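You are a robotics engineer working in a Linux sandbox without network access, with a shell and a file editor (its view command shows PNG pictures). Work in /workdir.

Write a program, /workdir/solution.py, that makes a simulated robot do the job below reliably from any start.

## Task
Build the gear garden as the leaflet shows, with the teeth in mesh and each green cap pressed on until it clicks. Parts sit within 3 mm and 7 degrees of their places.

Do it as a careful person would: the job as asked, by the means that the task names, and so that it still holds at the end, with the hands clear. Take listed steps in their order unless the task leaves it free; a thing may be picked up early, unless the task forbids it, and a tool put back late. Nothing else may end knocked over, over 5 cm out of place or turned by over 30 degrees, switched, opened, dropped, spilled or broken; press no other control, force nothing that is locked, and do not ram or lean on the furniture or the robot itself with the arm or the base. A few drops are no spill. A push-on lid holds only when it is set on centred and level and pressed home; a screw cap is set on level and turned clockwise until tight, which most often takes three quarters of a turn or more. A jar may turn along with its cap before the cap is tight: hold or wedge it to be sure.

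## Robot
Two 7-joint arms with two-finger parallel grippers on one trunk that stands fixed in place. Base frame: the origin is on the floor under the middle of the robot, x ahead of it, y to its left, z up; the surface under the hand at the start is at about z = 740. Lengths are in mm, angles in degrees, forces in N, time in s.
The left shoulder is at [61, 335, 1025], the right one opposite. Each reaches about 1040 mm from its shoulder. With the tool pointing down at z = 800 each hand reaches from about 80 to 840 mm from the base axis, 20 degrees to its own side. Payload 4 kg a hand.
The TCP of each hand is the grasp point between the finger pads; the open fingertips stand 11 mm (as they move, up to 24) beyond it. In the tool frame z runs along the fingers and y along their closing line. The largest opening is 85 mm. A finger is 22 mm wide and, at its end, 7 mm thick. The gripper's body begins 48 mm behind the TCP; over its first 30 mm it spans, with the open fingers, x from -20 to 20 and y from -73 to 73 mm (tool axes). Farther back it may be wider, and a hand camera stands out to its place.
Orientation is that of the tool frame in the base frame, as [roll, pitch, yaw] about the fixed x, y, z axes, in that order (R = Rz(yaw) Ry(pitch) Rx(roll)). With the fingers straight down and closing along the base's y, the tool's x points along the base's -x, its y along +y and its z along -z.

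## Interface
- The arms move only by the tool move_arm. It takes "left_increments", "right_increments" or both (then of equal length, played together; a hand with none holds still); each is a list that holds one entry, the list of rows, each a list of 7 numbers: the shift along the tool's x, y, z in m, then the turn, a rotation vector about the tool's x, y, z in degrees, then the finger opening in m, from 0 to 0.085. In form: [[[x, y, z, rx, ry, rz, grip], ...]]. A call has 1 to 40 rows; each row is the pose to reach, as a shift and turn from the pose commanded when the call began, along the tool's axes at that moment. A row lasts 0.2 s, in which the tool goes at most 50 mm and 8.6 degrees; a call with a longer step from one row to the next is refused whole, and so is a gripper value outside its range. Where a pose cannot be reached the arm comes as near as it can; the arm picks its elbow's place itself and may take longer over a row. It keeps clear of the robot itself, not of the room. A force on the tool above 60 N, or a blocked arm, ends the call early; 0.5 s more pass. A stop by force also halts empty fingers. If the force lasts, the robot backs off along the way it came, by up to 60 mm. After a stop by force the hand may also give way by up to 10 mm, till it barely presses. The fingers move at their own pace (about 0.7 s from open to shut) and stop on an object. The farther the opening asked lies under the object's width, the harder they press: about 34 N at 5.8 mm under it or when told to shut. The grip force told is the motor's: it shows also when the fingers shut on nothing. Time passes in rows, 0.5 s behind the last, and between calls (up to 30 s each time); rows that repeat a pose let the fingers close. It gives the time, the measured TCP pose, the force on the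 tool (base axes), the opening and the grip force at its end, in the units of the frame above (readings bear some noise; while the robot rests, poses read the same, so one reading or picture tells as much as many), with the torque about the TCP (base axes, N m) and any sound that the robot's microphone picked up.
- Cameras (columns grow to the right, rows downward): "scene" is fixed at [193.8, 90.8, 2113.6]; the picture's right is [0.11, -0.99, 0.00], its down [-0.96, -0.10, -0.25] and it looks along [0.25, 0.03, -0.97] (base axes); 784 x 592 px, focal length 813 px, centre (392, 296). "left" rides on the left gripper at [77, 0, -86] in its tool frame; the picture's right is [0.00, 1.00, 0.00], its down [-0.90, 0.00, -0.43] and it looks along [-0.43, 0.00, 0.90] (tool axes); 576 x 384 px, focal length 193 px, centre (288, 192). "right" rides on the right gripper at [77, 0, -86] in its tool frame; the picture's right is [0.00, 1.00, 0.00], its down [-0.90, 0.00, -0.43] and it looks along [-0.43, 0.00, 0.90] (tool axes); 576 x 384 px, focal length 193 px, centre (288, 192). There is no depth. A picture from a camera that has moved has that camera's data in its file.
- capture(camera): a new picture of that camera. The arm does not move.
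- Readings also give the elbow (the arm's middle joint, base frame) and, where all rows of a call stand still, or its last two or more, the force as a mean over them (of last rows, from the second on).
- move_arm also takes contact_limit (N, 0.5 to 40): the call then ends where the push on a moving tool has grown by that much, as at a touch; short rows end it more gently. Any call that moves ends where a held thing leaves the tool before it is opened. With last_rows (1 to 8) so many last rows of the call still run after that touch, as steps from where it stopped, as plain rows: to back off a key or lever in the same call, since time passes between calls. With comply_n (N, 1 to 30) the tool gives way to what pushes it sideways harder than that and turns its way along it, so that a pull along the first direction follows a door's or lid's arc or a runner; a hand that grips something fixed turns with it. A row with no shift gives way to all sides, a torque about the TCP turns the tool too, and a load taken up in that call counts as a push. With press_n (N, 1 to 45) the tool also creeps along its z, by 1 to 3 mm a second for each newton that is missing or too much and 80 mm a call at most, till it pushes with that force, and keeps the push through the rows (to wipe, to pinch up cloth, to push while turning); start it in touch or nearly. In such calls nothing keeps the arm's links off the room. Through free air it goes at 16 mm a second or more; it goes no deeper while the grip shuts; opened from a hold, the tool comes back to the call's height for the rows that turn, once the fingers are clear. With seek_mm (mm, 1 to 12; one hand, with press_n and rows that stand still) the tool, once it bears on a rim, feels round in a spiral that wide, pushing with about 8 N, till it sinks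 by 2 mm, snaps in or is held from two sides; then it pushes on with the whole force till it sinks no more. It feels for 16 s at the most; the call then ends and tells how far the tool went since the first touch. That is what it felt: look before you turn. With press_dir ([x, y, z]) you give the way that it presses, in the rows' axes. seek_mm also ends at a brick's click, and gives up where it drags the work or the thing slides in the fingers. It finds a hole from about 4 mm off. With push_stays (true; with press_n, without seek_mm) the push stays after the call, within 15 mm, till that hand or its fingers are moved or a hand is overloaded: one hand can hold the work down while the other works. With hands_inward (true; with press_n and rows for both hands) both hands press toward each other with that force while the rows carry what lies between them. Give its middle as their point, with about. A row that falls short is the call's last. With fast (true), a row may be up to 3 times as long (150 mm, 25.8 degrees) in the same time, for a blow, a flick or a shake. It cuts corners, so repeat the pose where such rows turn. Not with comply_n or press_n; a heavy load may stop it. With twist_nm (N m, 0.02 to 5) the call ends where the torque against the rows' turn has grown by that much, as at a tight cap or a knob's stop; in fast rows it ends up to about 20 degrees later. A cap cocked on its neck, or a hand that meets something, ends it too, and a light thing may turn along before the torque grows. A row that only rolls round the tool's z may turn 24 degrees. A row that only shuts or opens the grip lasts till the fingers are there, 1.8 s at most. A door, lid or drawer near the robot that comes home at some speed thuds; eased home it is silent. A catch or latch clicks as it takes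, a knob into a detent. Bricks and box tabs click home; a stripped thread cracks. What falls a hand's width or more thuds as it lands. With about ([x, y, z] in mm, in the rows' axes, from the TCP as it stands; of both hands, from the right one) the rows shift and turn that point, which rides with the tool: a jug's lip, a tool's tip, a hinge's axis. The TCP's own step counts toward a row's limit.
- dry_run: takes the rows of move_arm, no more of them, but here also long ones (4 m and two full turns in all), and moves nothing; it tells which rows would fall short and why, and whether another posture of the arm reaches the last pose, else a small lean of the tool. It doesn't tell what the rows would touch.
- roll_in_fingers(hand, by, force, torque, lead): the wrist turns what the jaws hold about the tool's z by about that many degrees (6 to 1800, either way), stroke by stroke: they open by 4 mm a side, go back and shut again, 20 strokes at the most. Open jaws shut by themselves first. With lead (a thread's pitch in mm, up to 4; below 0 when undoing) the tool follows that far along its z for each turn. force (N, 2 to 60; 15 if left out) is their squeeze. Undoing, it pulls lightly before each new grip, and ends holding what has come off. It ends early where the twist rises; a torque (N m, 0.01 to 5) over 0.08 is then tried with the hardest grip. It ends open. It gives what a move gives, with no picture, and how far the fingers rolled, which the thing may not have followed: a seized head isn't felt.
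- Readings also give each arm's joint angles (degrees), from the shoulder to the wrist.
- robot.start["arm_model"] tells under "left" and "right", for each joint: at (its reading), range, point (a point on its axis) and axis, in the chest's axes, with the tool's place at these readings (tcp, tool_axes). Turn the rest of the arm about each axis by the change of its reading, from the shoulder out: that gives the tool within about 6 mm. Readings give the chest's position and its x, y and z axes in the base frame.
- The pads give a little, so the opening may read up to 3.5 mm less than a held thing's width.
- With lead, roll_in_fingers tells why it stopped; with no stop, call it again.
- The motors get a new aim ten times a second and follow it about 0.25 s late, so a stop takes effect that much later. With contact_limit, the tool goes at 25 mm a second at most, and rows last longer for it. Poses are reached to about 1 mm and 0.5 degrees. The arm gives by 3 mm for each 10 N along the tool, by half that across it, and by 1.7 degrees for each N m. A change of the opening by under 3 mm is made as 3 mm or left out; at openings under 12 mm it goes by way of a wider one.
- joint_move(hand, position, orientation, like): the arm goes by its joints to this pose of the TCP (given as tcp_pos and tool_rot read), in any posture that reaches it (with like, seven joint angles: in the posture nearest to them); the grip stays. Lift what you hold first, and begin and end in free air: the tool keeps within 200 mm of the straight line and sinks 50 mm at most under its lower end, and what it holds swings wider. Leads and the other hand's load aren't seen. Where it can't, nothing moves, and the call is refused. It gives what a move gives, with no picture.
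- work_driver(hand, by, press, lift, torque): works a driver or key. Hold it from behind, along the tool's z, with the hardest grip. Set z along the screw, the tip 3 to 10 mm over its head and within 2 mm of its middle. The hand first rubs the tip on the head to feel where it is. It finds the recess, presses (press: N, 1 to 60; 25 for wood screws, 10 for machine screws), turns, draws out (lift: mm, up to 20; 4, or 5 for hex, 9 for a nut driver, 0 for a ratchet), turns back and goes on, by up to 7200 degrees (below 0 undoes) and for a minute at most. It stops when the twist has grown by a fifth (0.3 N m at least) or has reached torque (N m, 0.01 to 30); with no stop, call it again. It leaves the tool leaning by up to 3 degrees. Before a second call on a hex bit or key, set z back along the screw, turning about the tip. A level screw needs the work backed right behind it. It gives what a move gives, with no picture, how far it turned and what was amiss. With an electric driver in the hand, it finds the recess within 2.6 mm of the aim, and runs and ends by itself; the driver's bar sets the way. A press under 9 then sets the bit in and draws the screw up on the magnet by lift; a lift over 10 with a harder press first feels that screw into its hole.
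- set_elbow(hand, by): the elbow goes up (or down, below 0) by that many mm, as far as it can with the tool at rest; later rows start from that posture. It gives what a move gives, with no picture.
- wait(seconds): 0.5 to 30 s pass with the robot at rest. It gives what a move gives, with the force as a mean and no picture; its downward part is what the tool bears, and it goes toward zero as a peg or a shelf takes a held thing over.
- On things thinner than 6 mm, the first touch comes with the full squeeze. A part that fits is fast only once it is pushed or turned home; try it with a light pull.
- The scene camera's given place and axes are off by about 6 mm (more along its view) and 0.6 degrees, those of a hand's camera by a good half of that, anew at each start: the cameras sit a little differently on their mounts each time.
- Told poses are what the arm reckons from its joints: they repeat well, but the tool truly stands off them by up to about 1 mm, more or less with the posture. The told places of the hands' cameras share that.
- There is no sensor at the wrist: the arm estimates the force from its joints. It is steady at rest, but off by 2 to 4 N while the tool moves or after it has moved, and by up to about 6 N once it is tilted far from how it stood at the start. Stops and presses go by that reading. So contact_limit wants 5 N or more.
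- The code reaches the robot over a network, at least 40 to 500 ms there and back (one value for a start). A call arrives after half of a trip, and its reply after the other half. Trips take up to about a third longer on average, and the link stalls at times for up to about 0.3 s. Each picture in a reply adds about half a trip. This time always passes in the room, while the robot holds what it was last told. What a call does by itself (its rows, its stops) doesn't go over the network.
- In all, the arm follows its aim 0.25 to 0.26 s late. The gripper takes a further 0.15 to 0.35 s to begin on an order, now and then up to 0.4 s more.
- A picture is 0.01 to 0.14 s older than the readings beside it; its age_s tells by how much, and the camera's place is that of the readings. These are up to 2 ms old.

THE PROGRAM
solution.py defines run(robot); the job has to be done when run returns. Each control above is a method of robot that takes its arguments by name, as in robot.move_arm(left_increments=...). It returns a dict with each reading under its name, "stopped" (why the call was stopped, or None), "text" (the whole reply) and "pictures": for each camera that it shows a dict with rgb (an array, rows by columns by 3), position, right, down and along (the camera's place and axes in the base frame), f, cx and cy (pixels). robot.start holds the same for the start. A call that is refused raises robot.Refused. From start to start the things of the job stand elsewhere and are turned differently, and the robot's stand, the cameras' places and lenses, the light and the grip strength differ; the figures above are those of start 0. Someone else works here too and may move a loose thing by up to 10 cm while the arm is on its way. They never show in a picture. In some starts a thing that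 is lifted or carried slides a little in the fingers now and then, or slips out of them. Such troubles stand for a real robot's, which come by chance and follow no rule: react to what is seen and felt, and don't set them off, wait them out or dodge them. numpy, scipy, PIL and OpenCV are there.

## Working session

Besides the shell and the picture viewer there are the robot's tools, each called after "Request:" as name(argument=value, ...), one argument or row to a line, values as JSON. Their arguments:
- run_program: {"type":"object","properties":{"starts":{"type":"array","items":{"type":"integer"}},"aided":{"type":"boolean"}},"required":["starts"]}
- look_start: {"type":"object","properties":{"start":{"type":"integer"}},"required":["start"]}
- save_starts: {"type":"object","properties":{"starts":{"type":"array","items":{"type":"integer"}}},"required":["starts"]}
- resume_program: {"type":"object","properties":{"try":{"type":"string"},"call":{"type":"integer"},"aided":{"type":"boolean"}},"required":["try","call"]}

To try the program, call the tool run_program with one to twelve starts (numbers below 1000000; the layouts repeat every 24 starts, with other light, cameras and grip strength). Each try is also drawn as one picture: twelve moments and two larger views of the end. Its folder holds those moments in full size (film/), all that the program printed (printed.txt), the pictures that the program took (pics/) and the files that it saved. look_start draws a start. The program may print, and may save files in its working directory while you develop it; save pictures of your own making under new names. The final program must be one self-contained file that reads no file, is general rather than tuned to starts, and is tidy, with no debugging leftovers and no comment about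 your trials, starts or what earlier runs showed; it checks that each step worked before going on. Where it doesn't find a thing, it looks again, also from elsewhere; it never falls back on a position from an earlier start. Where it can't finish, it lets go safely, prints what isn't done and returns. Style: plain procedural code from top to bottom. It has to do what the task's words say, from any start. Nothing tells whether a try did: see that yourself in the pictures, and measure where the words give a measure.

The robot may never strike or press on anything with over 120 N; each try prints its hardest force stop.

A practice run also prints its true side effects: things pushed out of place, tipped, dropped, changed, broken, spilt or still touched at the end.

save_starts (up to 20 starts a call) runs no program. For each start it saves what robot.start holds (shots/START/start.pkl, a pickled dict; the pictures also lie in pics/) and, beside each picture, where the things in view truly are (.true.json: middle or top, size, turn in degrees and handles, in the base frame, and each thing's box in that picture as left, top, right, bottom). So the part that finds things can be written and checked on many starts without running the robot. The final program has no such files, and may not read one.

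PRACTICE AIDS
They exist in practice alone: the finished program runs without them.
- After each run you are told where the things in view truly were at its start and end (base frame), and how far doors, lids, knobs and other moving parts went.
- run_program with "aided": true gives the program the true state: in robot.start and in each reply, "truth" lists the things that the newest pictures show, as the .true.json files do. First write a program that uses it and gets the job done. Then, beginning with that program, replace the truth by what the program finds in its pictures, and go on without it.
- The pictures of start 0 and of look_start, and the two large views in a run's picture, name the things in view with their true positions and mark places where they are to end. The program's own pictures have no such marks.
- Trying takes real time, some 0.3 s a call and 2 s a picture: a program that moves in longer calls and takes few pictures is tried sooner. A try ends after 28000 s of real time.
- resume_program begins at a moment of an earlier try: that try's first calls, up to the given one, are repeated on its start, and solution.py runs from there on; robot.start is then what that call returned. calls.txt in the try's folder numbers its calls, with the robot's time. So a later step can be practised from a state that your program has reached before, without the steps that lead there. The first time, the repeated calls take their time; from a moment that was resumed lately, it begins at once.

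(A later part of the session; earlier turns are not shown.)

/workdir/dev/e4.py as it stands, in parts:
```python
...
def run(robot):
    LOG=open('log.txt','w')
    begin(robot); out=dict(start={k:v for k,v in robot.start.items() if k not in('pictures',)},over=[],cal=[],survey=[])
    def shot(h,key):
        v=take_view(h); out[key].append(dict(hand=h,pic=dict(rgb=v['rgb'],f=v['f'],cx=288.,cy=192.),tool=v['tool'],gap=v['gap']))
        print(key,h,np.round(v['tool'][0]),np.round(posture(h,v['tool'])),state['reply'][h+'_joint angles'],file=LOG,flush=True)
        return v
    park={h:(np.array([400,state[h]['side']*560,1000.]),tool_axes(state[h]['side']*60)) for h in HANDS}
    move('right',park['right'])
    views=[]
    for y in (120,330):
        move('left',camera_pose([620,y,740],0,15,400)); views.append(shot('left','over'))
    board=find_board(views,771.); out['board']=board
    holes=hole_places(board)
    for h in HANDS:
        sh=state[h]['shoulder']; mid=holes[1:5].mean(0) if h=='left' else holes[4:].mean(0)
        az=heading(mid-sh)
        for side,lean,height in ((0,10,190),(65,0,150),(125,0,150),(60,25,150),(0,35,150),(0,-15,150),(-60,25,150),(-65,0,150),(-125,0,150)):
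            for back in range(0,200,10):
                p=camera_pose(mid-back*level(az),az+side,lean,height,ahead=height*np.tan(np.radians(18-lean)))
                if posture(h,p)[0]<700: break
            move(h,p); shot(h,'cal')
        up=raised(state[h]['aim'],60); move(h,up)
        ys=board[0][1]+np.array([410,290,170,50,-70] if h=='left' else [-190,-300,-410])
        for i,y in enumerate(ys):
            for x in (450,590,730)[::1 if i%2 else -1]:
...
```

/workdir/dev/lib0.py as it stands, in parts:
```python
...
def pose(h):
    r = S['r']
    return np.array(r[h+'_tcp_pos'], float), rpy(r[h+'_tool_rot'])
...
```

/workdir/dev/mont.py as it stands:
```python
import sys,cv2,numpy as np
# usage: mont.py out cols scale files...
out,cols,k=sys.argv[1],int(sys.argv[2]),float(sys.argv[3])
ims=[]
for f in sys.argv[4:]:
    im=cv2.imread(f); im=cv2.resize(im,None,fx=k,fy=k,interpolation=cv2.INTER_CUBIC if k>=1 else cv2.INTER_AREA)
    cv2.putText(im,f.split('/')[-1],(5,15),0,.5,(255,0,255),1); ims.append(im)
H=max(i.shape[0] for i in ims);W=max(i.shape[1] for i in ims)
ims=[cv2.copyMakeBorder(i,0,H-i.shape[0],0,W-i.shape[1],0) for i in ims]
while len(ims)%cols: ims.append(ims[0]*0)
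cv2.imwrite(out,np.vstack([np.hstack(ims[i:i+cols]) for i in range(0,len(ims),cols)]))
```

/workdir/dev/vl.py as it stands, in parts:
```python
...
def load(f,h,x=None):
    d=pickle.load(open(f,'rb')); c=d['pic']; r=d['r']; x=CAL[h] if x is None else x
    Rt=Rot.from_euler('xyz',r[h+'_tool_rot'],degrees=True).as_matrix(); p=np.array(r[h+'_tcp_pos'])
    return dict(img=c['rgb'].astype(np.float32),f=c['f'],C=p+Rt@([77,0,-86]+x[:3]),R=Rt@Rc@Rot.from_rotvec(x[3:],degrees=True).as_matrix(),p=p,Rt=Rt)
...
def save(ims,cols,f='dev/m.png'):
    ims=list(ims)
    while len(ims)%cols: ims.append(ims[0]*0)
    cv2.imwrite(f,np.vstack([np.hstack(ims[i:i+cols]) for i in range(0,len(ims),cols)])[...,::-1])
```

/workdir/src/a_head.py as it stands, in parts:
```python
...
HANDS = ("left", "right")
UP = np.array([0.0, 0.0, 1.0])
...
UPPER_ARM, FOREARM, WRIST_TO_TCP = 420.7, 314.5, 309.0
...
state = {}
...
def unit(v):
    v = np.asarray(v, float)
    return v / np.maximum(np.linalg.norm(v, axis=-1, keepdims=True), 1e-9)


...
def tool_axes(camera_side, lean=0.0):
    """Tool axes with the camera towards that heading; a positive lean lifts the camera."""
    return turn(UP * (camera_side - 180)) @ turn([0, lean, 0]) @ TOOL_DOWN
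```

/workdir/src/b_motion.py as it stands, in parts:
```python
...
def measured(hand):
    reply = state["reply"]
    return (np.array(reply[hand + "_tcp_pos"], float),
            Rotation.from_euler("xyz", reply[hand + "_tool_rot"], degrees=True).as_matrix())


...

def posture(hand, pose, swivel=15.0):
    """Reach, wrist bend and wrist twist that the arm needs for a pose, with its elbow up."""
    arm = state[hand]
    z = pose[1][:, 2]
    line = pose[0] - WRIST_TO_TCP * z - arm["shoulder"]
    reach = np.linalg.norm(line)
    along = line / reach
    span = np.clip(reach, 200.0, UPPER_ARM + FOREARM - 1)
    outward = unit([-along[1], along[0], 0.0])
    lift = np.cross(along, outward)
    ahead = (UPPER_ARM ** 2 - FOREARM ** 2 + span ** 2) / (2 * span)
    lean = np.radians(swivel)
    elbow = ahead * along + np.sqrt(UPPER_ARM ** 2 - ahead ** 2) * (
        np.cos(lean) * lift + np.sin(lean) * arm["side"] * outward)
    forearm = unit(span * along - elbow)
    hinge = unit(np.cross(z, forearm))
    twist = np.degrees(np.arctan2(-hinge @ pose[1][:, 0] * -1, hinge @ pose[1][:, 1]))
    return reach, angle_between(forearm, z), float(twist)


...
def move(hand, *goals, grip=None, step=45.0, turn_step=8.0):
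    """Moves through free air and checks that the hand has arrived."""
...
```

Request:
run_program(
  starts=[9,10],
)

```text
start 9: the program crashed; ended at 9 s after 3 calls; force stops 0; side effects: none; picture: runs/007_start9/film.png
truly, at the start (base frame, mm): wooden axle middle [454.0, 27.0, 753.0], turned 160.0 degrees; red gear middle [497.0, 605.0, 770.0], turned 106.0 degrees; wooden axle middle [446.0, 43.0, 765.0], turned -58.0 degrees; yellow gear middle [756.0, 466.0, 761.0], turned 156.0 degrees; wooden axle middle [628.0, 82.0, 757.0], turned -104.0 degrees; blue gear middle [623.0, 483.0, 757.0], turned 143.0 degrees; wooden axle middle [755.0, 59.0, 774.0], turned 134.0 degrees; orange gear middle [453.0, 349.0, 757.0], turned -67.0 degrees; wooden axle middle [519.0, 87.0, 774.0], turned -77.0 degrees; purple gear middle [691.0, 607.0, 761.0], turned -168.0 degrees; wooden axle middle [650.0, 73.0, 774.0], turned 103.0 degrees; pink gear middle [769.0, 314.0, 761.0], turned 123.0 degrees; daisy disc middle [763.0, 5.0, 765.0], turned -90.0 degrees; axle cap middle [778.0, -84.0, 757.0], turned -35.0 degrees; axle cap middle [621.0, -40.0, 757.0], turned -36.0 degrees; axle cap middle [725.0, 215.0, 757.0], turned 37.0 degrees
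truly, at the end (base frame, mm): wooden axle middle [454.0, 27.0, 753.0], turned 160.0 degrees; red gear middle [497.0, 605.0, 770.0], turned 106.0 degrees; wooden axle middle [446.0, 43.0, 765.0], turned -58.0 degrees; yellow gear middle [756.0, 466.0, 761.0], turned 156.0 degrees; wooden axle middle [628.0, 82.0, 757.0], turned -104.0 degrees; blue gear middle [623.0, 483.0, 757.0], turned 143.0 degrees; wooden axle middle [755.0, 59.0, 774.0], turned 134.0 degrees; orange gear middle [453.0, 349.0, 757.0], turned -67.0 degrees; wooden axle middle [519.0, 87.0, 774.0], turned -77.0 degrees; purple gear middle [691.0, 607.0, 761.0], turned -168.0 degrees; wooden axle middle [650.0, 73.0, 774.0], turned 103.0 degrees; pink gear middle [769.0, 314.0, 761.0], turned 123.0 degrees; daisy disc middle [763.0, 5.0, 765.0], turned -90.0 degrees; axle cap middle [778.0, -84.0, 757.0], turned -35.0 degrees; axle cap middle [621.0, -40.0, 757.0], turned -36.0 degrees; axle cap middle [725.0, 215.0, 757.0], turned 37.0 degrees
Traceback (most recent call last):
  File "solution.py", line 374, in run
    move('right',park['right'])
    ~~~~^^^^^^^^^^^^^^^^^^^^^^^
  File "solution.py", line 218, in move
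    raise Trouble("the %s hand fell short of its goal" % hand)
<run_path>.Trouble: the right hand fell short of its goal

start 10: the program ran to its end; ended at 112 s after 94 calls; force stops 0; side effects: none; picture: runs/007_start10/film.png
truly, at the start (base frame, mm): wooden axle middle [425.0, -93.0, 765.0], turned -60.0 degrees; red gear middle [631.0, 425.0, 770.0], turned -90.0 degrees; wooden axle middle [426.0, -134.0, 765.0], turned -115.0 degrees; yellow gear middle [758.0, 162.0, 761.0], turned 92.0 degrees; wooden axle middle [703.0, -254.0, 765.0], turned 147.0 degrees; blue gear middle [533.0, 342.0, 757.0], turned 68.0 degrees; wooden axle middle [565.0, -231.0, 763.0], turned -163.0 degrees; orange gear middle [411.0, 127.0, 752.0], turned 35.0 degrees; wooden axle middle [606.0, -136.0, 774.0], turned -117.0 degrees; purple gear middle [772.0, 382.0, 761.0], turned 110.0 degrees; wooden axle middle [739.0, -66.0, 774.0], turned 37.0 degrees; pink gear middle [626.0, 307.0, 761.0], turned -86.0 degrees; daisy disc middle [763.0, -145.0, 765.0], turned -90.0 degrees; axle cap middle [730.0, -6.0, 757.0], turned -21.0 degrees; axle cap middle [457.0, -237.0, 750.0], turned 90.0 degrees; axle cap middle [766.0, -204.0, 757.0], turned 170.0 degrees
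truly, at the end (base frame, mm): wooden axle middle [425.0, -93.0, 765.0], turned -60.0 degrees; red gear middle [631.0, 425.0, 770.0], turned -90.0 degrees; wooden axle middle [426.0, -134.0, 765.0], turned -115.0 degrees; yellow gear middle [758.0, 162.0, 761.0], turned 92.0 degrees; wooden axle middle [703.0, -254.0, 765.0], turned 147.0 degrees; blue gear middle [533.0, 342.0, 757.0], turned 68.0 degrees; wooden axle middle [565.0, -231.0, 763.0], turned -163.0 degrees; orange gear middle [411.0, 127.0, 752.0], turned 35.0 degrees; wooden axle middle [606.0, -136.0, 774.0], turned -117.0 degrees; purple gear middle [772.0, 382.0, 761.0], turned 110.0 degrees; wooden axle middle [739.0, -66.0, 774.0], turned 37.0 degrees; pink gear middle [626.0, 307.0, 761.0], turned -86.0 degrees; daisy disc middle [763.0, -145.0, 765.0], turned -90.0 degrees; axle cap middle [730.0, -6.0, 757.0], turned -21.0 degrees; axle cap middle [457.0, -237.0, 750.0], turned 90.0 degrees; axle cap middle [766.0, -204.0, 757.0], turned 170.0 degrees
```

```bash
cd /workdir; ls -d runs/*| tail -2; cat $(ls -d runs/*start9 | tail -1)/log.txt
```

```text
runs/007_start10
runs/007_start9
```

```bash
cd /workdir; cat runs/007_start10/log.txt; python3 -c "
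import pickle
for s in range(24):
    d=pickle.load(open(f'shots/{s}/start.pkl','rb')); print(s,d['left_joint angles'],d['right_joint angles']) if s in (8,9,10,13,14,15,21,23) else 0"
```

```text
over left [ 567.  120. 1038.] [570.  66. -41.] [37.4, 24.1, 17.5, 80.0, -1.4, 62.9, -21.8]
over left [ 568.  330. 1037.] [527.  60. -15.] [13.5, 17.6, 18.6, 89.8, -7.5, 58.6, 6.7]
cal left [584. 136. 862.] [524.  45. -18.] [26.7, 37.4, 10.5, 90.6, -9.6, 42.7, 8.3]
cal left [595. 104. 835.] [594.  61. -79.] [36.2, 49.6, 26.6, 73.9, -23.0, 61.9, -51.0]
cal left [623.  97. 835.] [ 622.   64. -138.] [40.8, 55.8, 40.8, 66.5, -35.1, 69.6, -105.4]
cal left [575.  91. 811.] [ 530.   53. -114.] [60.3, 51.1, 39.3, 90.5, -9.2, 38.6, -67.0]
cal left [560. 145. 806.] [ 358.   21. -137.] [25.8, 37.6, 8.5, 124.3, 18.6, -17.6, -19.4]
cal left [616. 124. 858.] [686.  92.  -6.] [18.2, 61.0, -6.8, 42.7, 5.6, 91.5, -1.9]
cal left [608. 176. 811.] [530.  40.  87.] [-18.2, 53.1, -37.2, 87.7, 7.6, 39.4, 70.4]
cal left [614. 153. 835.] [594.  60.  56.] [6.6, 50.1, -21.8, 72.6, 18.9, 60.8, 55.2]
cal left [639. 140. 835.] [621.  64. 117.] [2.7, 56.5, -35.1, 64.6, 31.0, 67.8, 109.1]
survey left [671. 510. 856.] [596.  53. -12.] [-15.7, 46.9, 1.8, 71.8, -1.9, 51.3, 2.0]
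survey left [533. 505. 857.] [466.  38. -22.] [-19.1, 32.0, 2.1, 102.4, -2.3, 35.2, 2.8]
survey left [395. 499. 857.] [346.  28. -32.] [-24.5, 19.7, 3.4, 125.7, -3.6, 24.5, 4.4]
survey left [390. 395. 857.] [312.  26. -36.] [-11.9, 16.2, -0.5, 132.1, 0.2, 21.7, 0.7]
survey left [530. 398. 856.] [442.  36. -24.] [-10.0, 29.7, -2.1, 107.3, 1.8, 33.4, -0.8]
survey left [670. 399. 857.] [574.  50. -14.] [-7.8, 44.1, -2.0, 77.8, 1.5, 48.1, -0.4]
survey left [669. 290. 857.] [571.  49. -15.] [1.5, 43.7, -3.8, 78.7, 3.6, 47.5, -2.0]
survey left [528. 291. 857.] [438.  36. -24.] [1.5, 29.1, -4.3, 108.2, 4.1, 33.0, -3.1]
survey left [389. 294. 857.] [307.  26. -36.] [1.1, 15.7, -5.7, 133.0, 4.1, 21.0, -2.7]
survey left [394. 190. 857.] [339.  28. -32.] [14.1, 19.2, -10.0, 127.3, 7.4, 24.0, -6.2]
survey left [533. 185. 856.] [463.  38. -22.] [11.9, 31.9, -7.2, 103.2, 6.7, 35.6, -5.1]
survey left [671. 181. 857.] [591.  52. -13.] [10.5, 46.2, -5.9, 73.6, 5.6, 50.4, -3.1]
survey left [674.  70. 857.] [629.  57. -11.] [19.4, 51.2, -7.4, 63.1, 6.9, 56.1, -3.7]
survey left [536.  75. 857.] [506.  42. -19.] [22.2, 36.4, -8.9, 94.3, 8.1, 39.8, -6.1]
survey left [401.  83. 857.] [392.  32. -28.] [27.7, 24.8, -10.7, 117.4, 10.1, 28.2, -8.8]
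cal right [568.  18. 862.] [580.  51.  13.] [32.4, 44.0, -3.3, 76.9, 2.9, 49.2, -1.2]
cal right [601.   9. 835.] [650.  69. -59.] [24.6, 57.2, -18.4, 55.9, 16.6, 69.3, 59.1]
cal right [623.  27. 834.] [ 677.   74. -120.] [22.8, 63.2, -29.6, 45.7, 27.1, 76.0, 115.4]
cal right [601. -16. 810.] [584.  46. -83.] [3.0, 56.5, -31.0, 74.7, 2.1, 45.9, 73.4]
cal right [547.   3. 806.] [415.  16. 120.] [28.7, 41.4, -7.4, 113.1, -21.0, -10.0, 24.0]
cal right [556.   9. 858.] [693.  94.   6.] [36.4, 62.0, 6.9, 39.8, -5.4, 93.1, 3.1]
cal right [550.  59. 811.] [586.  57. 106.] [67.3, 55.2, 33.9, 76.9, -4.9, 45.5, -70.5]
cal right [572.  51. 835.] [650.  69.  76.] [44.7, 56.1, 19.8, 57.1, -17.5, 69.3, -57.2]
cal right [596.  65. 835.] [678.  75. 134.] [46.7, 61.9, 31.1, 47.2, -27.8, 76.6, -114.0]
survey right [673. -96. 857.] [617.  56.  11.] [24.5, 49.3, 7.8, 66.7, -7.5, 54.4, 5.2]
survey right [ 534. -100.  857.] [493.  41.  20.] [30.5, 34.6, 7.4, 97.4, -7.0, 38.5, 6.7]
survey right [ 399. -108.  857.] [378.  31.  29.] [36.7, 22.6, 4.9, 120.5, -4.4, 27.0, 5.1]
survey right [ 393. -206.  857.] [331.  27.  33.] [25.7, 17.8, 7.2, 129.2, -6.9, 23.3, 8.6]
survey right [ 532. -201.  857.] [457.  38.  23.] [22.3, 30.9, 10.3, 104.8, -9.6, 35.1, 9.5]
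survey right [ 671. -197.  856.] [588.  52.  13.] [17.7, 45.7, 10.8, 74.7, -10.5, 50.7, 7.9]
survey right [ 669. -298.  857.] [572.  50.  14.] [9.6, 43.8, 12.3, 78.8, -11.7, 48.7, 9.1]
survey right [ 529. -298.  856.] [435.  35.  24.] [11.4, 29.0, 10.9, 109.0, -10.6, 32.6, 10.8]
survey right [ 390. -300.  856.] [308.  26.  35.] [12.7, 15.6, 10.0, 133.2, -9.2, 21.7, 11.0]
8 [-12.1, 27.8, -41.9, 85.9, 19.0, 73.5, 148.1] [-31.1, 33.9, -68.9, 89.5, 32.1, 78.8, 139.2]
9 [58.6, 24.4, 80.6, 92.8, -24.2, 83.5, -156.0] [17.1, 23.7, -23.8, 77.4, 9.4, 80.8, 139.5]
10 [17.7, 22.6, -21.9, 76.3, 8.3, 82.5, 140.9] [24.9, 22.8, 49.6, 92.9, -18.1, 72.8, -152.1]
13 [-9.2, 29.8, -42.4, 83.4, 20.4, 74.6, 145.3] [-34.0, 33.3, -74.1, 85.3, 32.1, 85.3, 139.9]
14 [4.4, 18.2, -30.7, 84.3, 9.3, 80.0, 144.6] [-48.0, 36.5, -88.6, 90.9, 36.6, 88.4, 138.5]
15 [-9.3, 22.1, -52.2, 82.4, 17.4, 84.0, 137.3] [-34.7, 43.0, -68.2, 79.4, 39.6, 83.3, 147.9]
21 [-7.3, 17.4, -23.6, 82.6, 7.0, 81.4, 163.6] [-8.9, 31.2, -46.0, 79.0, 22.3, 79.1, 142.9]
23 [11.5, 35.5, -28.4, 69.7, 16.3, 78.7, 141.4] [123.1, -40.8, 79.2, 95.4, 40.2, 92.9, 135.2]
```

View /workdir/runs/007_start9/film.png

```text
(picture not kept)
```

```bash
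cd /workdir; cat > dev/t7.py <<'E'
from vl import *
ims=[]
for s in (8,14):
    d=pickle.load(open(f'shots/{s}/start.pkl','rb')); c=d['pictures']['scene']
    v=dict(img=c['rgb'].astype(np.float32),f=c['f'],C=c['position'],R=np.array([c['right'],c['down'],c['along']]).T)
    X,Y=np.meshgrid(np.arange(1200,100,-2.5),np.arange(1000,-900,-2.5),indexing='ij'); P=np.stack([X,Y,0*X+740],-1)
    q=(P-v['C'])@v['R']; px=(q[...,:2]/q[...,2:]*v['f']+(391.5,295.5)).astype(np.float32)
    im=np.clip(cv2.remap(v['img'],px[...,0],px[...,1],cv2.INTER_CUBIC),0,255).astype(np.uint8)
    im[::40,::4]=(255,0,255); im[::4,::40]=(255,0,255); im[:,400]=(0,255,0); im[240]=(0,255,0)
    ims.append(im)
save(ims,2)
E
python3 dev/t7.py
```

```text
(no output)
```

View /workdir/dev/m.png

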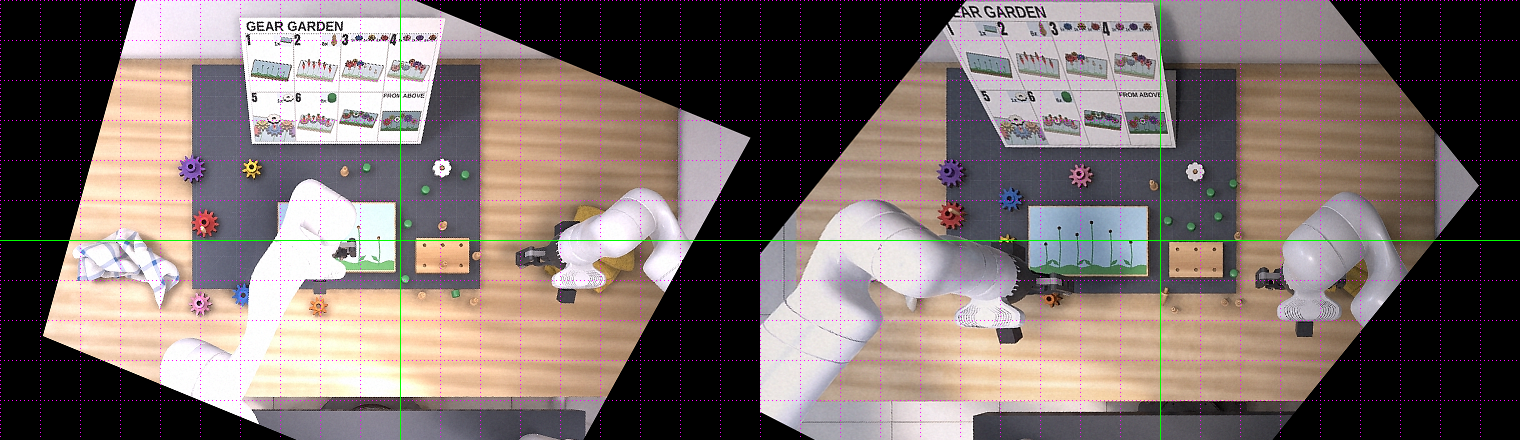

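```bash
cd /workdir; python3 - <<'E'
import re
s=open('src/b_motion.py').read()
s=s.replace('''def posture(hand, pose, swivel=15.0):
    """Reach, wrist bend and wrist twist that the arm needs for a pose, with its elbow up."""''','''def posture(hand, pose):
    """Reach, wrist bend and wrist twist that the arm needs for a pose, with its elbow up."""''')
s=s.replace('''    outward = unit([-along[1], along[0], 0.0])
    lift = np.cross(along, outward)
''','''    lift = unit(UP - along[2] * along)
''').replace('''    lean = np.radians(swivel)
    elbow = ahead * along + np.sqrt(UPPER_ARM ** 2 - ahead ** 2) * (
        np.cos(lean) * lift + np.sin(lean) * arm["side"] * outward)
''','''    elbow = ahead * along + np.sqrt(UPPER_ARM ** 2 - ahead ** 2) * lift
''').replace("np.arctan2(-hinge @ pose[1][:, 0] * -1, hinge @ pose[1][:, 1])","np.arctan2(hinge @ pose[1][:, 0], hinge @ pose[1][:, 1])")
s+='''def rest_pose(hand):
    shoulder, side = state[hand]["shoulder"], state[hand]["side"]
    return shoulder + [400, 70 * side + 50, -25], tool_axes(0)


def reset_posture(hand):
    """Takes an empty hand to its resting pose by the joints, so that the elbow ends up on top."""
    position, axes = rest_pose(hand)
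    angles = Rotation.from_matrix(axes).as_euler("xyz", degrees=True)
    try:
        state["reply"] = state["robot"].joint_move(
            hand=hand, position=[float(v) for v in position], orientation=[float(v) for v in angles],
            like=[0.0, 10.0, 0.0, 110.0, 0.0, 60.0, 0.0])
    except state["robot"].Refused:
        return False
    state[hand].update(aim=measured(hand), trust=1)
    return not state["reply"]["stopped"]


'''
open('src/b_motion.py','w').write(s)
s=open('dev/e4.py').read()
s=s.replace("""    park={h:(np.array([400,state[h]['side']*560,1000.]),tool_axes(state[h]['side']*60)) for h in HANDS}
    move('right',park['right'])
""","""    park={h:rest_pose(h) for h in HANDS}
    for h in HANDS: print('reset',h,reset_posture(h),state['reply'][h+'_joint angles'],state['reply']['time'],state['reply']['stopped'],file=LOG)
""").replace("(0,35,150)","(0,28,150)")
open('dev/e4.py','w').write(s)
E
cat src/a_head.py src/b_motion.py src/c_camera.py src/d_board.py dev/e4.py > solution.py
```

```text
(no output)
```

Request:
run_program(
  starts=[9,23,14,2,4,19],
)

```text
start 9: the program crashed; ended at 45 s after 18 calls; force stops 0; side effects: none; picture: runs/008_start9/film.png
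truly, at the start (base frame, mm): wooden axle middle [454.0, 27.0, 753.0], turned 160.0 degrees; red gear middle [497.0, 605.0, 770.0], turned 106.0 degrees; wooden axle middle [446.0, 43.0, 765.0], turned -58.0 degrees; yellow gear middle [756.0, 466.0, 761.0], turned 156.0 degrees; wooden axle middle [628.0, 82.0, 757.0], turned -104.0 degrees; blue gear middle [623.0, 483.0, 757.0], turned 143.0 degrees; wooden axle middle [755.0, 59.0, 774.0], turned 134.0 degrees; orange gear middle [453.0, 349.0, 757.0], turned -67.0 degrees; wooden axle middle [519.0, 87.0, 774.0], turned -77.0 degrees; purple gear middle [691.0, 607.0, 761.0], turned -168.0 degrees; wooden axle middle [650.0, 73.0, 774.0], turned 103.0 degrees; pink gear middle [769.0, 314.0, 761.0], turned 123.0 degrees; daisy disc middle [763.0, 5.0, 765.0], turned -90.0 degrees; axle cap middle [778.0, -84.0, 757.0], turned -35.0 degrees; axle cap middle [621.0, -40.0, 757.0], turned -36.0 degrees; axle cap middle [725.0, 215.0, 757.0], turned 37.0 degrees
truly, at the end (base frame, mm): wooden axle middle [454.0, 27.0, 753.0], turned 160.0 degrees; red gear middle [497.0, 605.0, 770.0], turned 106.0 degrees; wooden axle middle [446.0, 43.0, 765.0], turned -58.0 degrees; yellow gear middle [756.0, 466.0, 761.0], turned 156.0 degrees; wooden axle middle [628.0, 82.0, 757.0], turned -104.0 degrees; blue gear middle [623.0, 483.0, 757.0], turned 143.0 degrees; wooden axle middle [755.0, 59.0, 774.0], turned 134.0 degrees; orange gear middle [453.0, 349.0, 757.0], turned -67.0 degrees; wooden axle middle [519.0, 87.0, 774.0], turned -77.0 degrees; purple gear middle [691.0, 607.0, 761.0], turned -168.0 degrees; wooden axle middle [650.0, 73.0, 774.0], turned 103.0 degrees; pink gear middle [769.0, 314.0, 761.0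], turned 123.0 degrees; daisy disc middle [763.0, 5.0, 765.0], turned -90.0 degrees; axle cap middle [778.0, -84.0, 757.0], turned -35.0 degrees; axle cap middle [621.0, -40.0, 757.0], turned -36.0 degrees; axle cap middle [725.0, 215.0, 757.0], turned 37.0 degrees
Traceback (most recent call last):
  File "solution.py", line 403, in run
    move(h,p); shot(h,'cal')
    ~~~~^^^^^
  File "solution.py", line 215, in move
    raise Trouble("the %s hand fell short of its goal" % hand)
<run_path>.Trouble: the left hand fell short of its goal

start 23: the program ran to its end; ended at 163 s after 95 calls; force stops 0; side effects: none; picture: runs/008_start23/film.png
truly, at the start (base frame, mm): wooden axle middle [426.0, -97.0, 765.0], turned 128.0 degrees; red gear middle [602.0, 484.0, 770.0], turned 149.0 degrees; wooden axle middle [523.0, -97.0, 781.0], turned -90.0 degrees; yellow gear middle [707.0, 419.0, 761.0], turned -98.0 degrees; wooden axle middle [540.0, -203.0, 765.0], turned -2.0 degrees; blue gear middle [401.0, 397.0, 748.0], turned -69.0 degrees; wooden axle middle [605.0, -184.0, 774.0], turned -62.0 degrees; orange gear middle [456.0, 224.0, 758.0], turned 6.0 degrees; wooden axle middle [453.0, -198.0, 765.0], turned 64.0 degrees; purple gear middle [740.0, 538.0, 759.0], turned 118.0 degrees; wooden axle middle [545.0, -15.0, 774.0], turned 102.0 degrees; pink gear middle [775.0, 300.0, 761.0], turned -68.0 degrees; daisy disc middle [763.0, -95.0, 765.0], turned -90.0 degrees; axle cap middle [767.0, 165.0, 757.0], turned -62.0 degrees; axle cap middle [388.0, -4.0, 748.0], turned -16.0 degrees; axle cap middle [692.0, -31.0, 757.0], turned 21.0 degrees
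truly, at the end (base frame, mm): wooden axle middle [426.0, -97.0, 765.0], turned 128.0 degrees; red gear middle [602.0, 484.0, 770.0], turned 149.0 degrees; wooden axle middle [523.0, -97.0, 781.0], turned -90.0 degrees; yellow gear middle [707.0, 419.0, 761.0], turned -98.0 degrees; wooden axle middle [540.0, -203.0, 765.0], turned -2.0 degrees; blue gear middle [401.0, 397.0, 748.0], turned -69.0 degrees; wooden axle middle [605.0, -184.0, 774.0], turned -62.0 degrees; orange gear middle [456.0, 224.0, 758.0], turned 6.0 degrees; wooden axle middle [453.0, -198.0, 765.0], turned 64.0 degrees; purple gear middle [740.0, 538.0, 759.0], turned 118.0 degrees; wooden axle middle [545.0, -15.0, 774.0], turned 102.0 degrees; pink gear middle [775.0, 300.0, 761.0], turned -68.0 degrees; daisy disc middle [763.0, -95.0, 765.0], turned -90.0 degrees; axle cap middle [767.0, 165.0, 757.0], turned -62.0 degrees; axle cap middle [388.0, -4.0, 748.0], turned -16.0 degrees; axle cap middle [692.0, -31.0, 757.0], turned 21.0 degrees

start 14: the program crashed; ended at 20 s after 6 calls; force stops 0; side effects: none; picture: runs/008_start14/film.png
truly, at the start (base frame, mm): wooden axle middle [426.0, -43.0, 765.0], turned -112.0 degrees; red gear middle [658.0, 505.0, 770.0], turned -79.0 degrees; wooden axle middle [459.0, -17.0, 754.0], turned 56.0 degrees; yellow gear middle [587.0, 368.0, 761.0], turned 175.0 degrees; wooden axle middle [444.0, -202.0, 765.0], turned -101.0 degrees; blue gear middle [698.0, 360.0, 757.0], turned 104.0 degrees; wooden axle middle [608.0, -200.0, 765.0], turned -163.0 degrees; orange gear middle [455.0, 261.0, 758.0], turned 128.0 degrees; wooden axle middle [445.0, -167.0, 765.0], turned -174.0 degrees; purple gear middle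 [762.0, 507.0, 761.0], turned -97.0 degrees; wooden axle middle [728.0, 6.0, 774.0], turned -45.0 degrees; pink gear middle [756.0, 187.0, 761.0], turned -155.0 degrees; daisy disc middle [763.0, -95.0, 765.0], turned -90.0 degrees; axle cap middle [631.0, -84.0, 757.0], turned 36.0 degrees; axle cap middle [737.0, -188.0, 757.0], turned 156.0 degrees; axle cap middle [715.0, -132.0, 757.0], turned 147.0 degrees
truly, at the end (base frame, mm): wooden axle middle [426.0, -43.0, 765.0], turned -112.0 degrees; red gear middle [658.0, 505.0, 770.0], turned -79.0 degrees; wooden axle middle [459.0, -17.0, 754.0], turned 56.0 degrees; yellow gear middle [587.0, 368.0, 761.0], turned 175.0 degrees; wooden axle middle [444.0, -202.0, 765.0], turned -101.0 degrees; blue gear middle [698.0, 360.0, 757.0], turned 104.0 degrees; wooden axle middle [608.0, -200.0, 765.0], turned -163.0 degrees; orange gear middle [455.0, 261.0, 758.0], turned 128.0 degrees; wooden axle middle [445.0, -167.0, 765.0], turned -174.0 degrees; purple gear middle [762.0, 507.0, 761.0], turned -97.0 degrees; wooden axle middle [728.0, 6.0, 774.0], turned -45.0 degrees; pink gear middle [756.0, 187.0, 761.0], turned -155.0 degrees; daisy disc middle [763.0, -95.0, 765.0], turned -90.0 degrees; axle cap middle [631.0, -84.0, 757.0], turned 36.0 degrees; axle cap middle [737.0, -188.0, 757.0], turned 156.0 degrees; axle cap middle [715.0, -132.0, 757.0], turned 147.0 degrees
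Traceback (most recent call last):
  File "solution.py", line 395, in run
    holes=hole_places(board)
  File "solution.py", line 355, in hole_places
    return board[0] + np.c_[HOLES, np.zeros(len(HOLES))] @ board[1].T
           ~~~~~^^^
TypeError: 'NoneType' object is not subscriptable

start 2: the program crashed; ended at 41 s after 18 calls; force stops 0; side effects: none; picture: runs/008_start2/film.png
truly, at the start (base frame, mm): wooden axle middle [492.0, -103.0, 774.0], turned 178.0 degrees; red gear middle [645.0, 493.0, 770.0], turned 83.0 degrees; wooden axle middle [445.0, -80.0, 765.0], turned -164.0 degrees; yellow gear middle [750.0, 267.0, 761.0], turned 54.0 degrees; wooden axle middle [453.0, -121.0, 765.0], turned 1.0 degrees; blue gear middle [549.0, 442.0, 757.0], turned 153.0 degrees; wooden axle middle [697.0, -121.0, 774.0], turned -27.0 degrees; orange gear middle [395.0, 235.0, 752.0], turned -24.0 degrees; wooden axle middle [510.0, -182.0, 763.0], turned -31.0 degrees; purple gear middle [756.0, 446.0, 761.0], turned 94.0 degrees; wooden axle middle [487.0, -17.0, 774.0], turned 179.0 degrees; pink gear middle [631.0, 380.0, 761.0], turned -5.0 degrees; daisy disc middle [763.0, -95.0, 765.0], turned -90.0 degrees; axle cap middle [753.0, -147.0, 757.0], turned -124.0 degrees; axle cap middle [748.0, 97.0, 757.0], turned -11.0 degrees; axle cap middle [702.0, -80.0, 757.0], turned -46.0 degrees
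truly, at the end (base frame, mm): wooden axle middle [492.0, -103.0, 774.0], turned 178.0 degrees; red gear middle [645.0, 493.0, 770.0], turned 83.0 degrees; wooden axle middle [445.0, -80.0, 765.0], turned -164.0 degrees; yellow gear middle [750.0, 267.0, 761.0], turned 54.0 degrees; wooden axle middle [453.0, -121.0, 765.0], turned 1.0 degrees; blue gear middle [549.0, 442.0, 757.0], turned 153.0 degrees; orange gear middle [395.0, 235.0, 752.0], turned -24.0 degrees; wooden axle middle [510.0, -182.0, 763.0], turned -31.0 degrees; purple gear middle [756.0, 446.0, 761.0], turned 94.0 degrees; wooden axle middle [487.0, -17.0, 774.0], turned 179.0 degrees; pink gear middle [631.0, 380.0, 761.0], turned -5.0 degrees; axle cap middle [748.0, 97.0, 757.0], turned -11.0 degrees; axle cap middle [702.0, -80.0, 757.0], turned -46.0 degrees; axle cap middle [756.0, 190.0, 757.0], turned -74.0 degrees; axle cap middle [703.0, 121.0, 757.0], turned 99.0 degrees; axle cap middle [752.0, -12.0, 757.0], turned 6.0 degrees
Traceback (most recent call last):
  File "solution.py", line 403, in run
    move(h,p); shot(h,'cal')
    ~~~~^^^^^
  File "solution.py", line 215, in move
    raise Trouble("the %s hand fell short of its goal" % hand)
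<run_path>.Trouble: the left hand fell short of its goal

start 4: the program ran to its end; ended at 169 s after 95 calls; force stops 0; side effects: none; picture: runs/008_start4/film.png
truly, at the start (base frame, mm): wooden axle middle [522.0, -3.0, 763.0], turned 108.0 degrees; red gear middle [631.0, 475.0, 770.0], turned -90.0 degrees; wooden axle middle [472.0, -72.0, 774.0], turned 149.0 degrees; yellow gear middle [755.0, 109.0, 761.0], turned 61.0 degrees; wooden axle middle [763.0, 25.0, 774.0], turned 151.0 degrees; blue gear middle [509.0, 473.0, 757.0], turned -8.0 degrees; wooden axle middle [709.0, 244.0, 774.0], turned 77.0 degrees; orange gear middle [561.0, 359.0, 761.0], turned 95.0 degrees; wooden axle middle [579.0, -244.0, 748.0], turned -167.0 degrees; purple gear middle [771.0, 495.0, 761.0], turned -82.0 degrees; wooden axle middle [702.0, -112.0, 774.0], turned -5.0 degrees; pink gear middle [755.0, 337.0, 761.0], turned 152.0 degrees; daisy disc middle [763.0, -95.0, 765.0], turned -90.0 degrees; axle cap middle [649.0, -176.0, 757.0], turned -155.0 degrees; axle cap middle [480.0, -193.0, 757.0], turned -97.0 degrees; axle cap middle [656.0, -79.0, 757.0], turned -51.0 degrees
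truly, at the end (base frame, mm): wooden axle middle [522.0, -3.0, 763.0], turned 108.0 degrees; red gear middle [631.0, 475.0, 770.0], turned -90.0 degrees; wooden axle middle [472.0, -72.0, 774.0], turned 149.0 degrees; yellow gear middle [755.0, 109.0, 761.0], turned 61.0 degrees; wooden axle middle [763.0, 25.0, 774.0], turned 151.0 degrees; blue gear middle [509.0, 473.0, 757.0], turned -8.0 degrees; wooden axle middle [709.0, 244.0, 774.0], turned 77.0 degrees; orange gear middle [561.0, 359.0, 761.0], turned 95.0 degrees; wooden axle middle [579.0, -244.0, 748.0], turned -167.0 degrees; purple gear middle [771.0, 495.0, 761.0], turned -82.0 degrees; wooden axle middle [702.0, -112.0, 774.0], turned -5.0 degrees; pink gear middle [755.0, 337.0, 761.0], turned 152.0 degrees; daisy disc middle [763.0, -95.0, 765.0], turned -90.0 degrees; axle cap middle [649.0, -176.0, 757.0], turned -155.0 degrees; axle cap middle [480.0, -193.0, 757.0], turned -97.0 degrees; axle cap middle [656.0, -79.0, 757.0], turned -51.0 degrees

start 19: the program ran to its end; ended at 129 s after 95 calls; force stops 0; side effects: none; picture: runs/008_start19/film.png
truly, at the start (base frame, mm): wooden axle middle [444.0, -140.0, 748.0], turned -179.0 degrees; red gear middle [580.0, 308.0, 770.0], turned 93.0 degrees; wooden axle middle [465.0, -145.0, 754.0], turned -70.0 degrees; yellow gear middle [671.0, 324.0, 761.0], turned 13.0 degrees; wooden axle middle [583.0, -54.0, 763.0], turned -177.0 degrees; blue gear middle [448.0, 392.0, 753.0], turned 11.0 degrees; wooden axle middle [774.0, 17.0, 774.0], turned -21.0 degrees; orange gear middle [395.0, 290.0, 752.0], turned -44.0 degrees; wooden axle middle [743.0, -82.0, 774.0], turned 0.0 degrees; purple gear middle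 [732.0, 465.0, 761.0], turned -125.0 degrees; wooden axle middle [426.0, -56.0, 765.0], turned -103.0 degrees; pink gear middle [747.0, 215.0, 761.0], turned -43.0 degrees; daisy disc middle [763.0, -145.0, 765.0], turned -90.0 degrees; axle cap middle [647.0, -196.0, 757.0], turned -48.0 degrees; axle cap middle [700.0, -108.0, 757.0], turned 139.0 degrees; axle cap middle [456.0, -241.0, 750.0], turned -82.0 degrees
truly, at the end (base frame, mm): wooden axle middle [444.0, -140.0, 748.0], turned -179.0 degrees; red gear middle [580.0, 308.0, 770.0], turned 93.0 degrees; wooden axle middle [465.0, -145.0, 754.0], turned -70.0 degrees; yellow gear middle [671.0, 324.0, 761.0], turned 13.0 degrees; wooden axle middle [583.0, -54.0, 763.0], turned -177.0 degrees; blue gear middle [448.0, 392.0, 753.0], turned 11.0 degrees; wooden axle middle [774.0, 17.0, 774.0], turned -21.0 degrees; orange gear middle [395.0, 290.0, 752.0], turned -44.0 degrees; wooden axle middle [743.0, -82.0, 774.0], turned 0.0 degrees; purple gear middle [732.0, 465.0, 761.0], turned -125.0 degrees; wooden axle middle [426.0, -56.0, 765.0], turned -103.0 degrees; pink gear middle [747.0, 215.0, 761.0], turned -43.0 degrees; daisy disc middle [763.0, -145.0, 765.0], turned -90.0 degrees; axle cap middle [647.0, -196.0, 757.0], turned -48.0 degrees; axle cap middle [700.0, -108.0, 757.0], turned 139.0 degrees; axle cap middle [456.0, -241.0, 750.0], turned -82.0 degrees
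```

```bash
cd /workdir; grep reset runs/008*/log.txt
```

```text
runs/008_start14/log.txt:reset left True [-16.7, 17.6, 1.2, 94.2, -0.4, 68.2, 18.2] 7.2 None
runs/008_start14/log.txt:reset right True [1.0, 14.7, 5.8, 98.2, -1.6, 67.3, 5.1] 14.7 None
runs/008_start19/log.txt:reset left True [-19.1, 17.4, -1.8, 94.6, 0.6, 67.9, 16.9] 7.0 None
runs/008_start19/log.txt:reset right True [2.3, 15.0, 7.9, 98.0, -2.3, 67.3, 6.1] 14.6 None
runs/008_start2/log.txt:reset left True [-17.5, 17.6, 0.4, 94.3, -0.3, 68.2, 17.7] 7.2 None
runs/008_start2/log.txt:reset right True [1.0, 15.2, 6.2, 97.5, -1.7, 67.5, 5.7] 14.9 None
runs/008_start23/log.txt:reset left True [-16.8, 17.8, 0.9, 93.8, -0.1, 68.6, 17.7] 7.2 None
runs/008_start23/log.txt:reset right True [7.3, 15.7, 12.8, 97.2, -3.7, 67.6, 6.4] 14.8 None
runs/008_start4/log.txt:reset left True [-17.5, 17.6, 0.1, 94.2, -0.2, 68.2, 17.5] 7.2 None
runs/008_start4/log.txt:reset right True [2.1, 15.0, 7.6, 97.9, -2.2, 67.5, 6.0] 15.3 None
runs/008_start9/log.txt:reset left True [-16.2, 18.2, 1.2, 93.3, -0.5, 68.7, 17.6] 9.5 None
runs/008_start9/log.txt:reset right True [2.4, 15.4, 8.2, 97.4, -2.6, 67.5, 6.3] 17.0 None
```

```bash
cd /workdir; tail -n 3 runs/008_start9/log.txt runs/008_start2/log.txt; grep 'cal left' runs/008_start4/log.txt; tail -n 5 runs/008_start9/calls.txt; python3 dev/mont.py dev/m.png 2 1 runs/008_start14/pics/00[4-9]_left.png
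```

```text
==> runs/008_start9/log.txt <==
cal left [608. 249. 835.] [563.  55. -68.] [15.3, 44.9, 12.4, 80.4, -10.3, 56.0, -59.3]
cal left [635. 248. 836.] [ 589.   58. -127.] [22.1, 49.6, 27.6, 74.0, -23.6, 61.9, -110.8]
cal left [591. 230. 811.] [ 499.   42. -107.] [41.9, 46.2, 28.8, 95.9, 6.2, 35.5, -80.7]

==> runs/008_start2/log.txt <==
cal left [600. 155. 835.] [581.  57. -68.] [23.4, 46.2, 10.3, 77.3, -8.8, 57.1, -60.7]
cal left [628. 150. 835.] [ 608.   61. -127.] [30.0, 50.9, 25.3, 70.3, -21.7, 63.1, -112.5]
cal left [581. 141. 811.] [ 518.   44. -105.] [49.3, 47.0, 26.7, 93.1, 8.3, 36.8, -81.8]
cal left [583. 179. 862.] [512.  41.   0.] [10.8, 36.5, -7.9, 92.9, 7.2, 41.2, -5.1]
cal left [598. 149. 834.] [581.  57. -68.] [23.9, 46.3, 10.0, 77.1, -8.4, 57.3, -60.8]
cal left [625. 143. 834.] [ 609.   61. -128.] [30.5, 51.1, 25.0, 70.0, -21.5, 63.5, -112.7]
cal left [578. 134. 810.] [ 517.   44. -105.] [50.1, 47.0, 26.6, 93.0, 8.7, 37.0, -82.3]
cal left [565. 185. 810.] [ 384.    3. -178.] [17.8, 35.6, 3.0, 119.3, 32.7, -3.7, -32.4]
cal left [617. 169. 858.] [675.  89.  -0.] [13.3, 59.0, -8.0, 47.3, 6.3, 89.2, -2.7]
cal left [604. 220. 811.] [519.  44. 105.] [-24.2, 52.6, -38.7, 90.2, 8.9, 38.4, 69.8]
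cal left [613. 197. 835.] [583.  57.  68.] [1.4, 49.0, -23.1, 75.6, 20.0, 59.6, 54.3]
cal left [639. 187. 835.] [609.  61. 127.] [-2.9, 55.2, -36.4, 68.3, 32.3, 66.2, 107.3]
14 32.8 s capture
15 41.5 s move_arm
16 42.6 s move_arm
17 43.6 s move_arm
18 44.7 s move_arm
```

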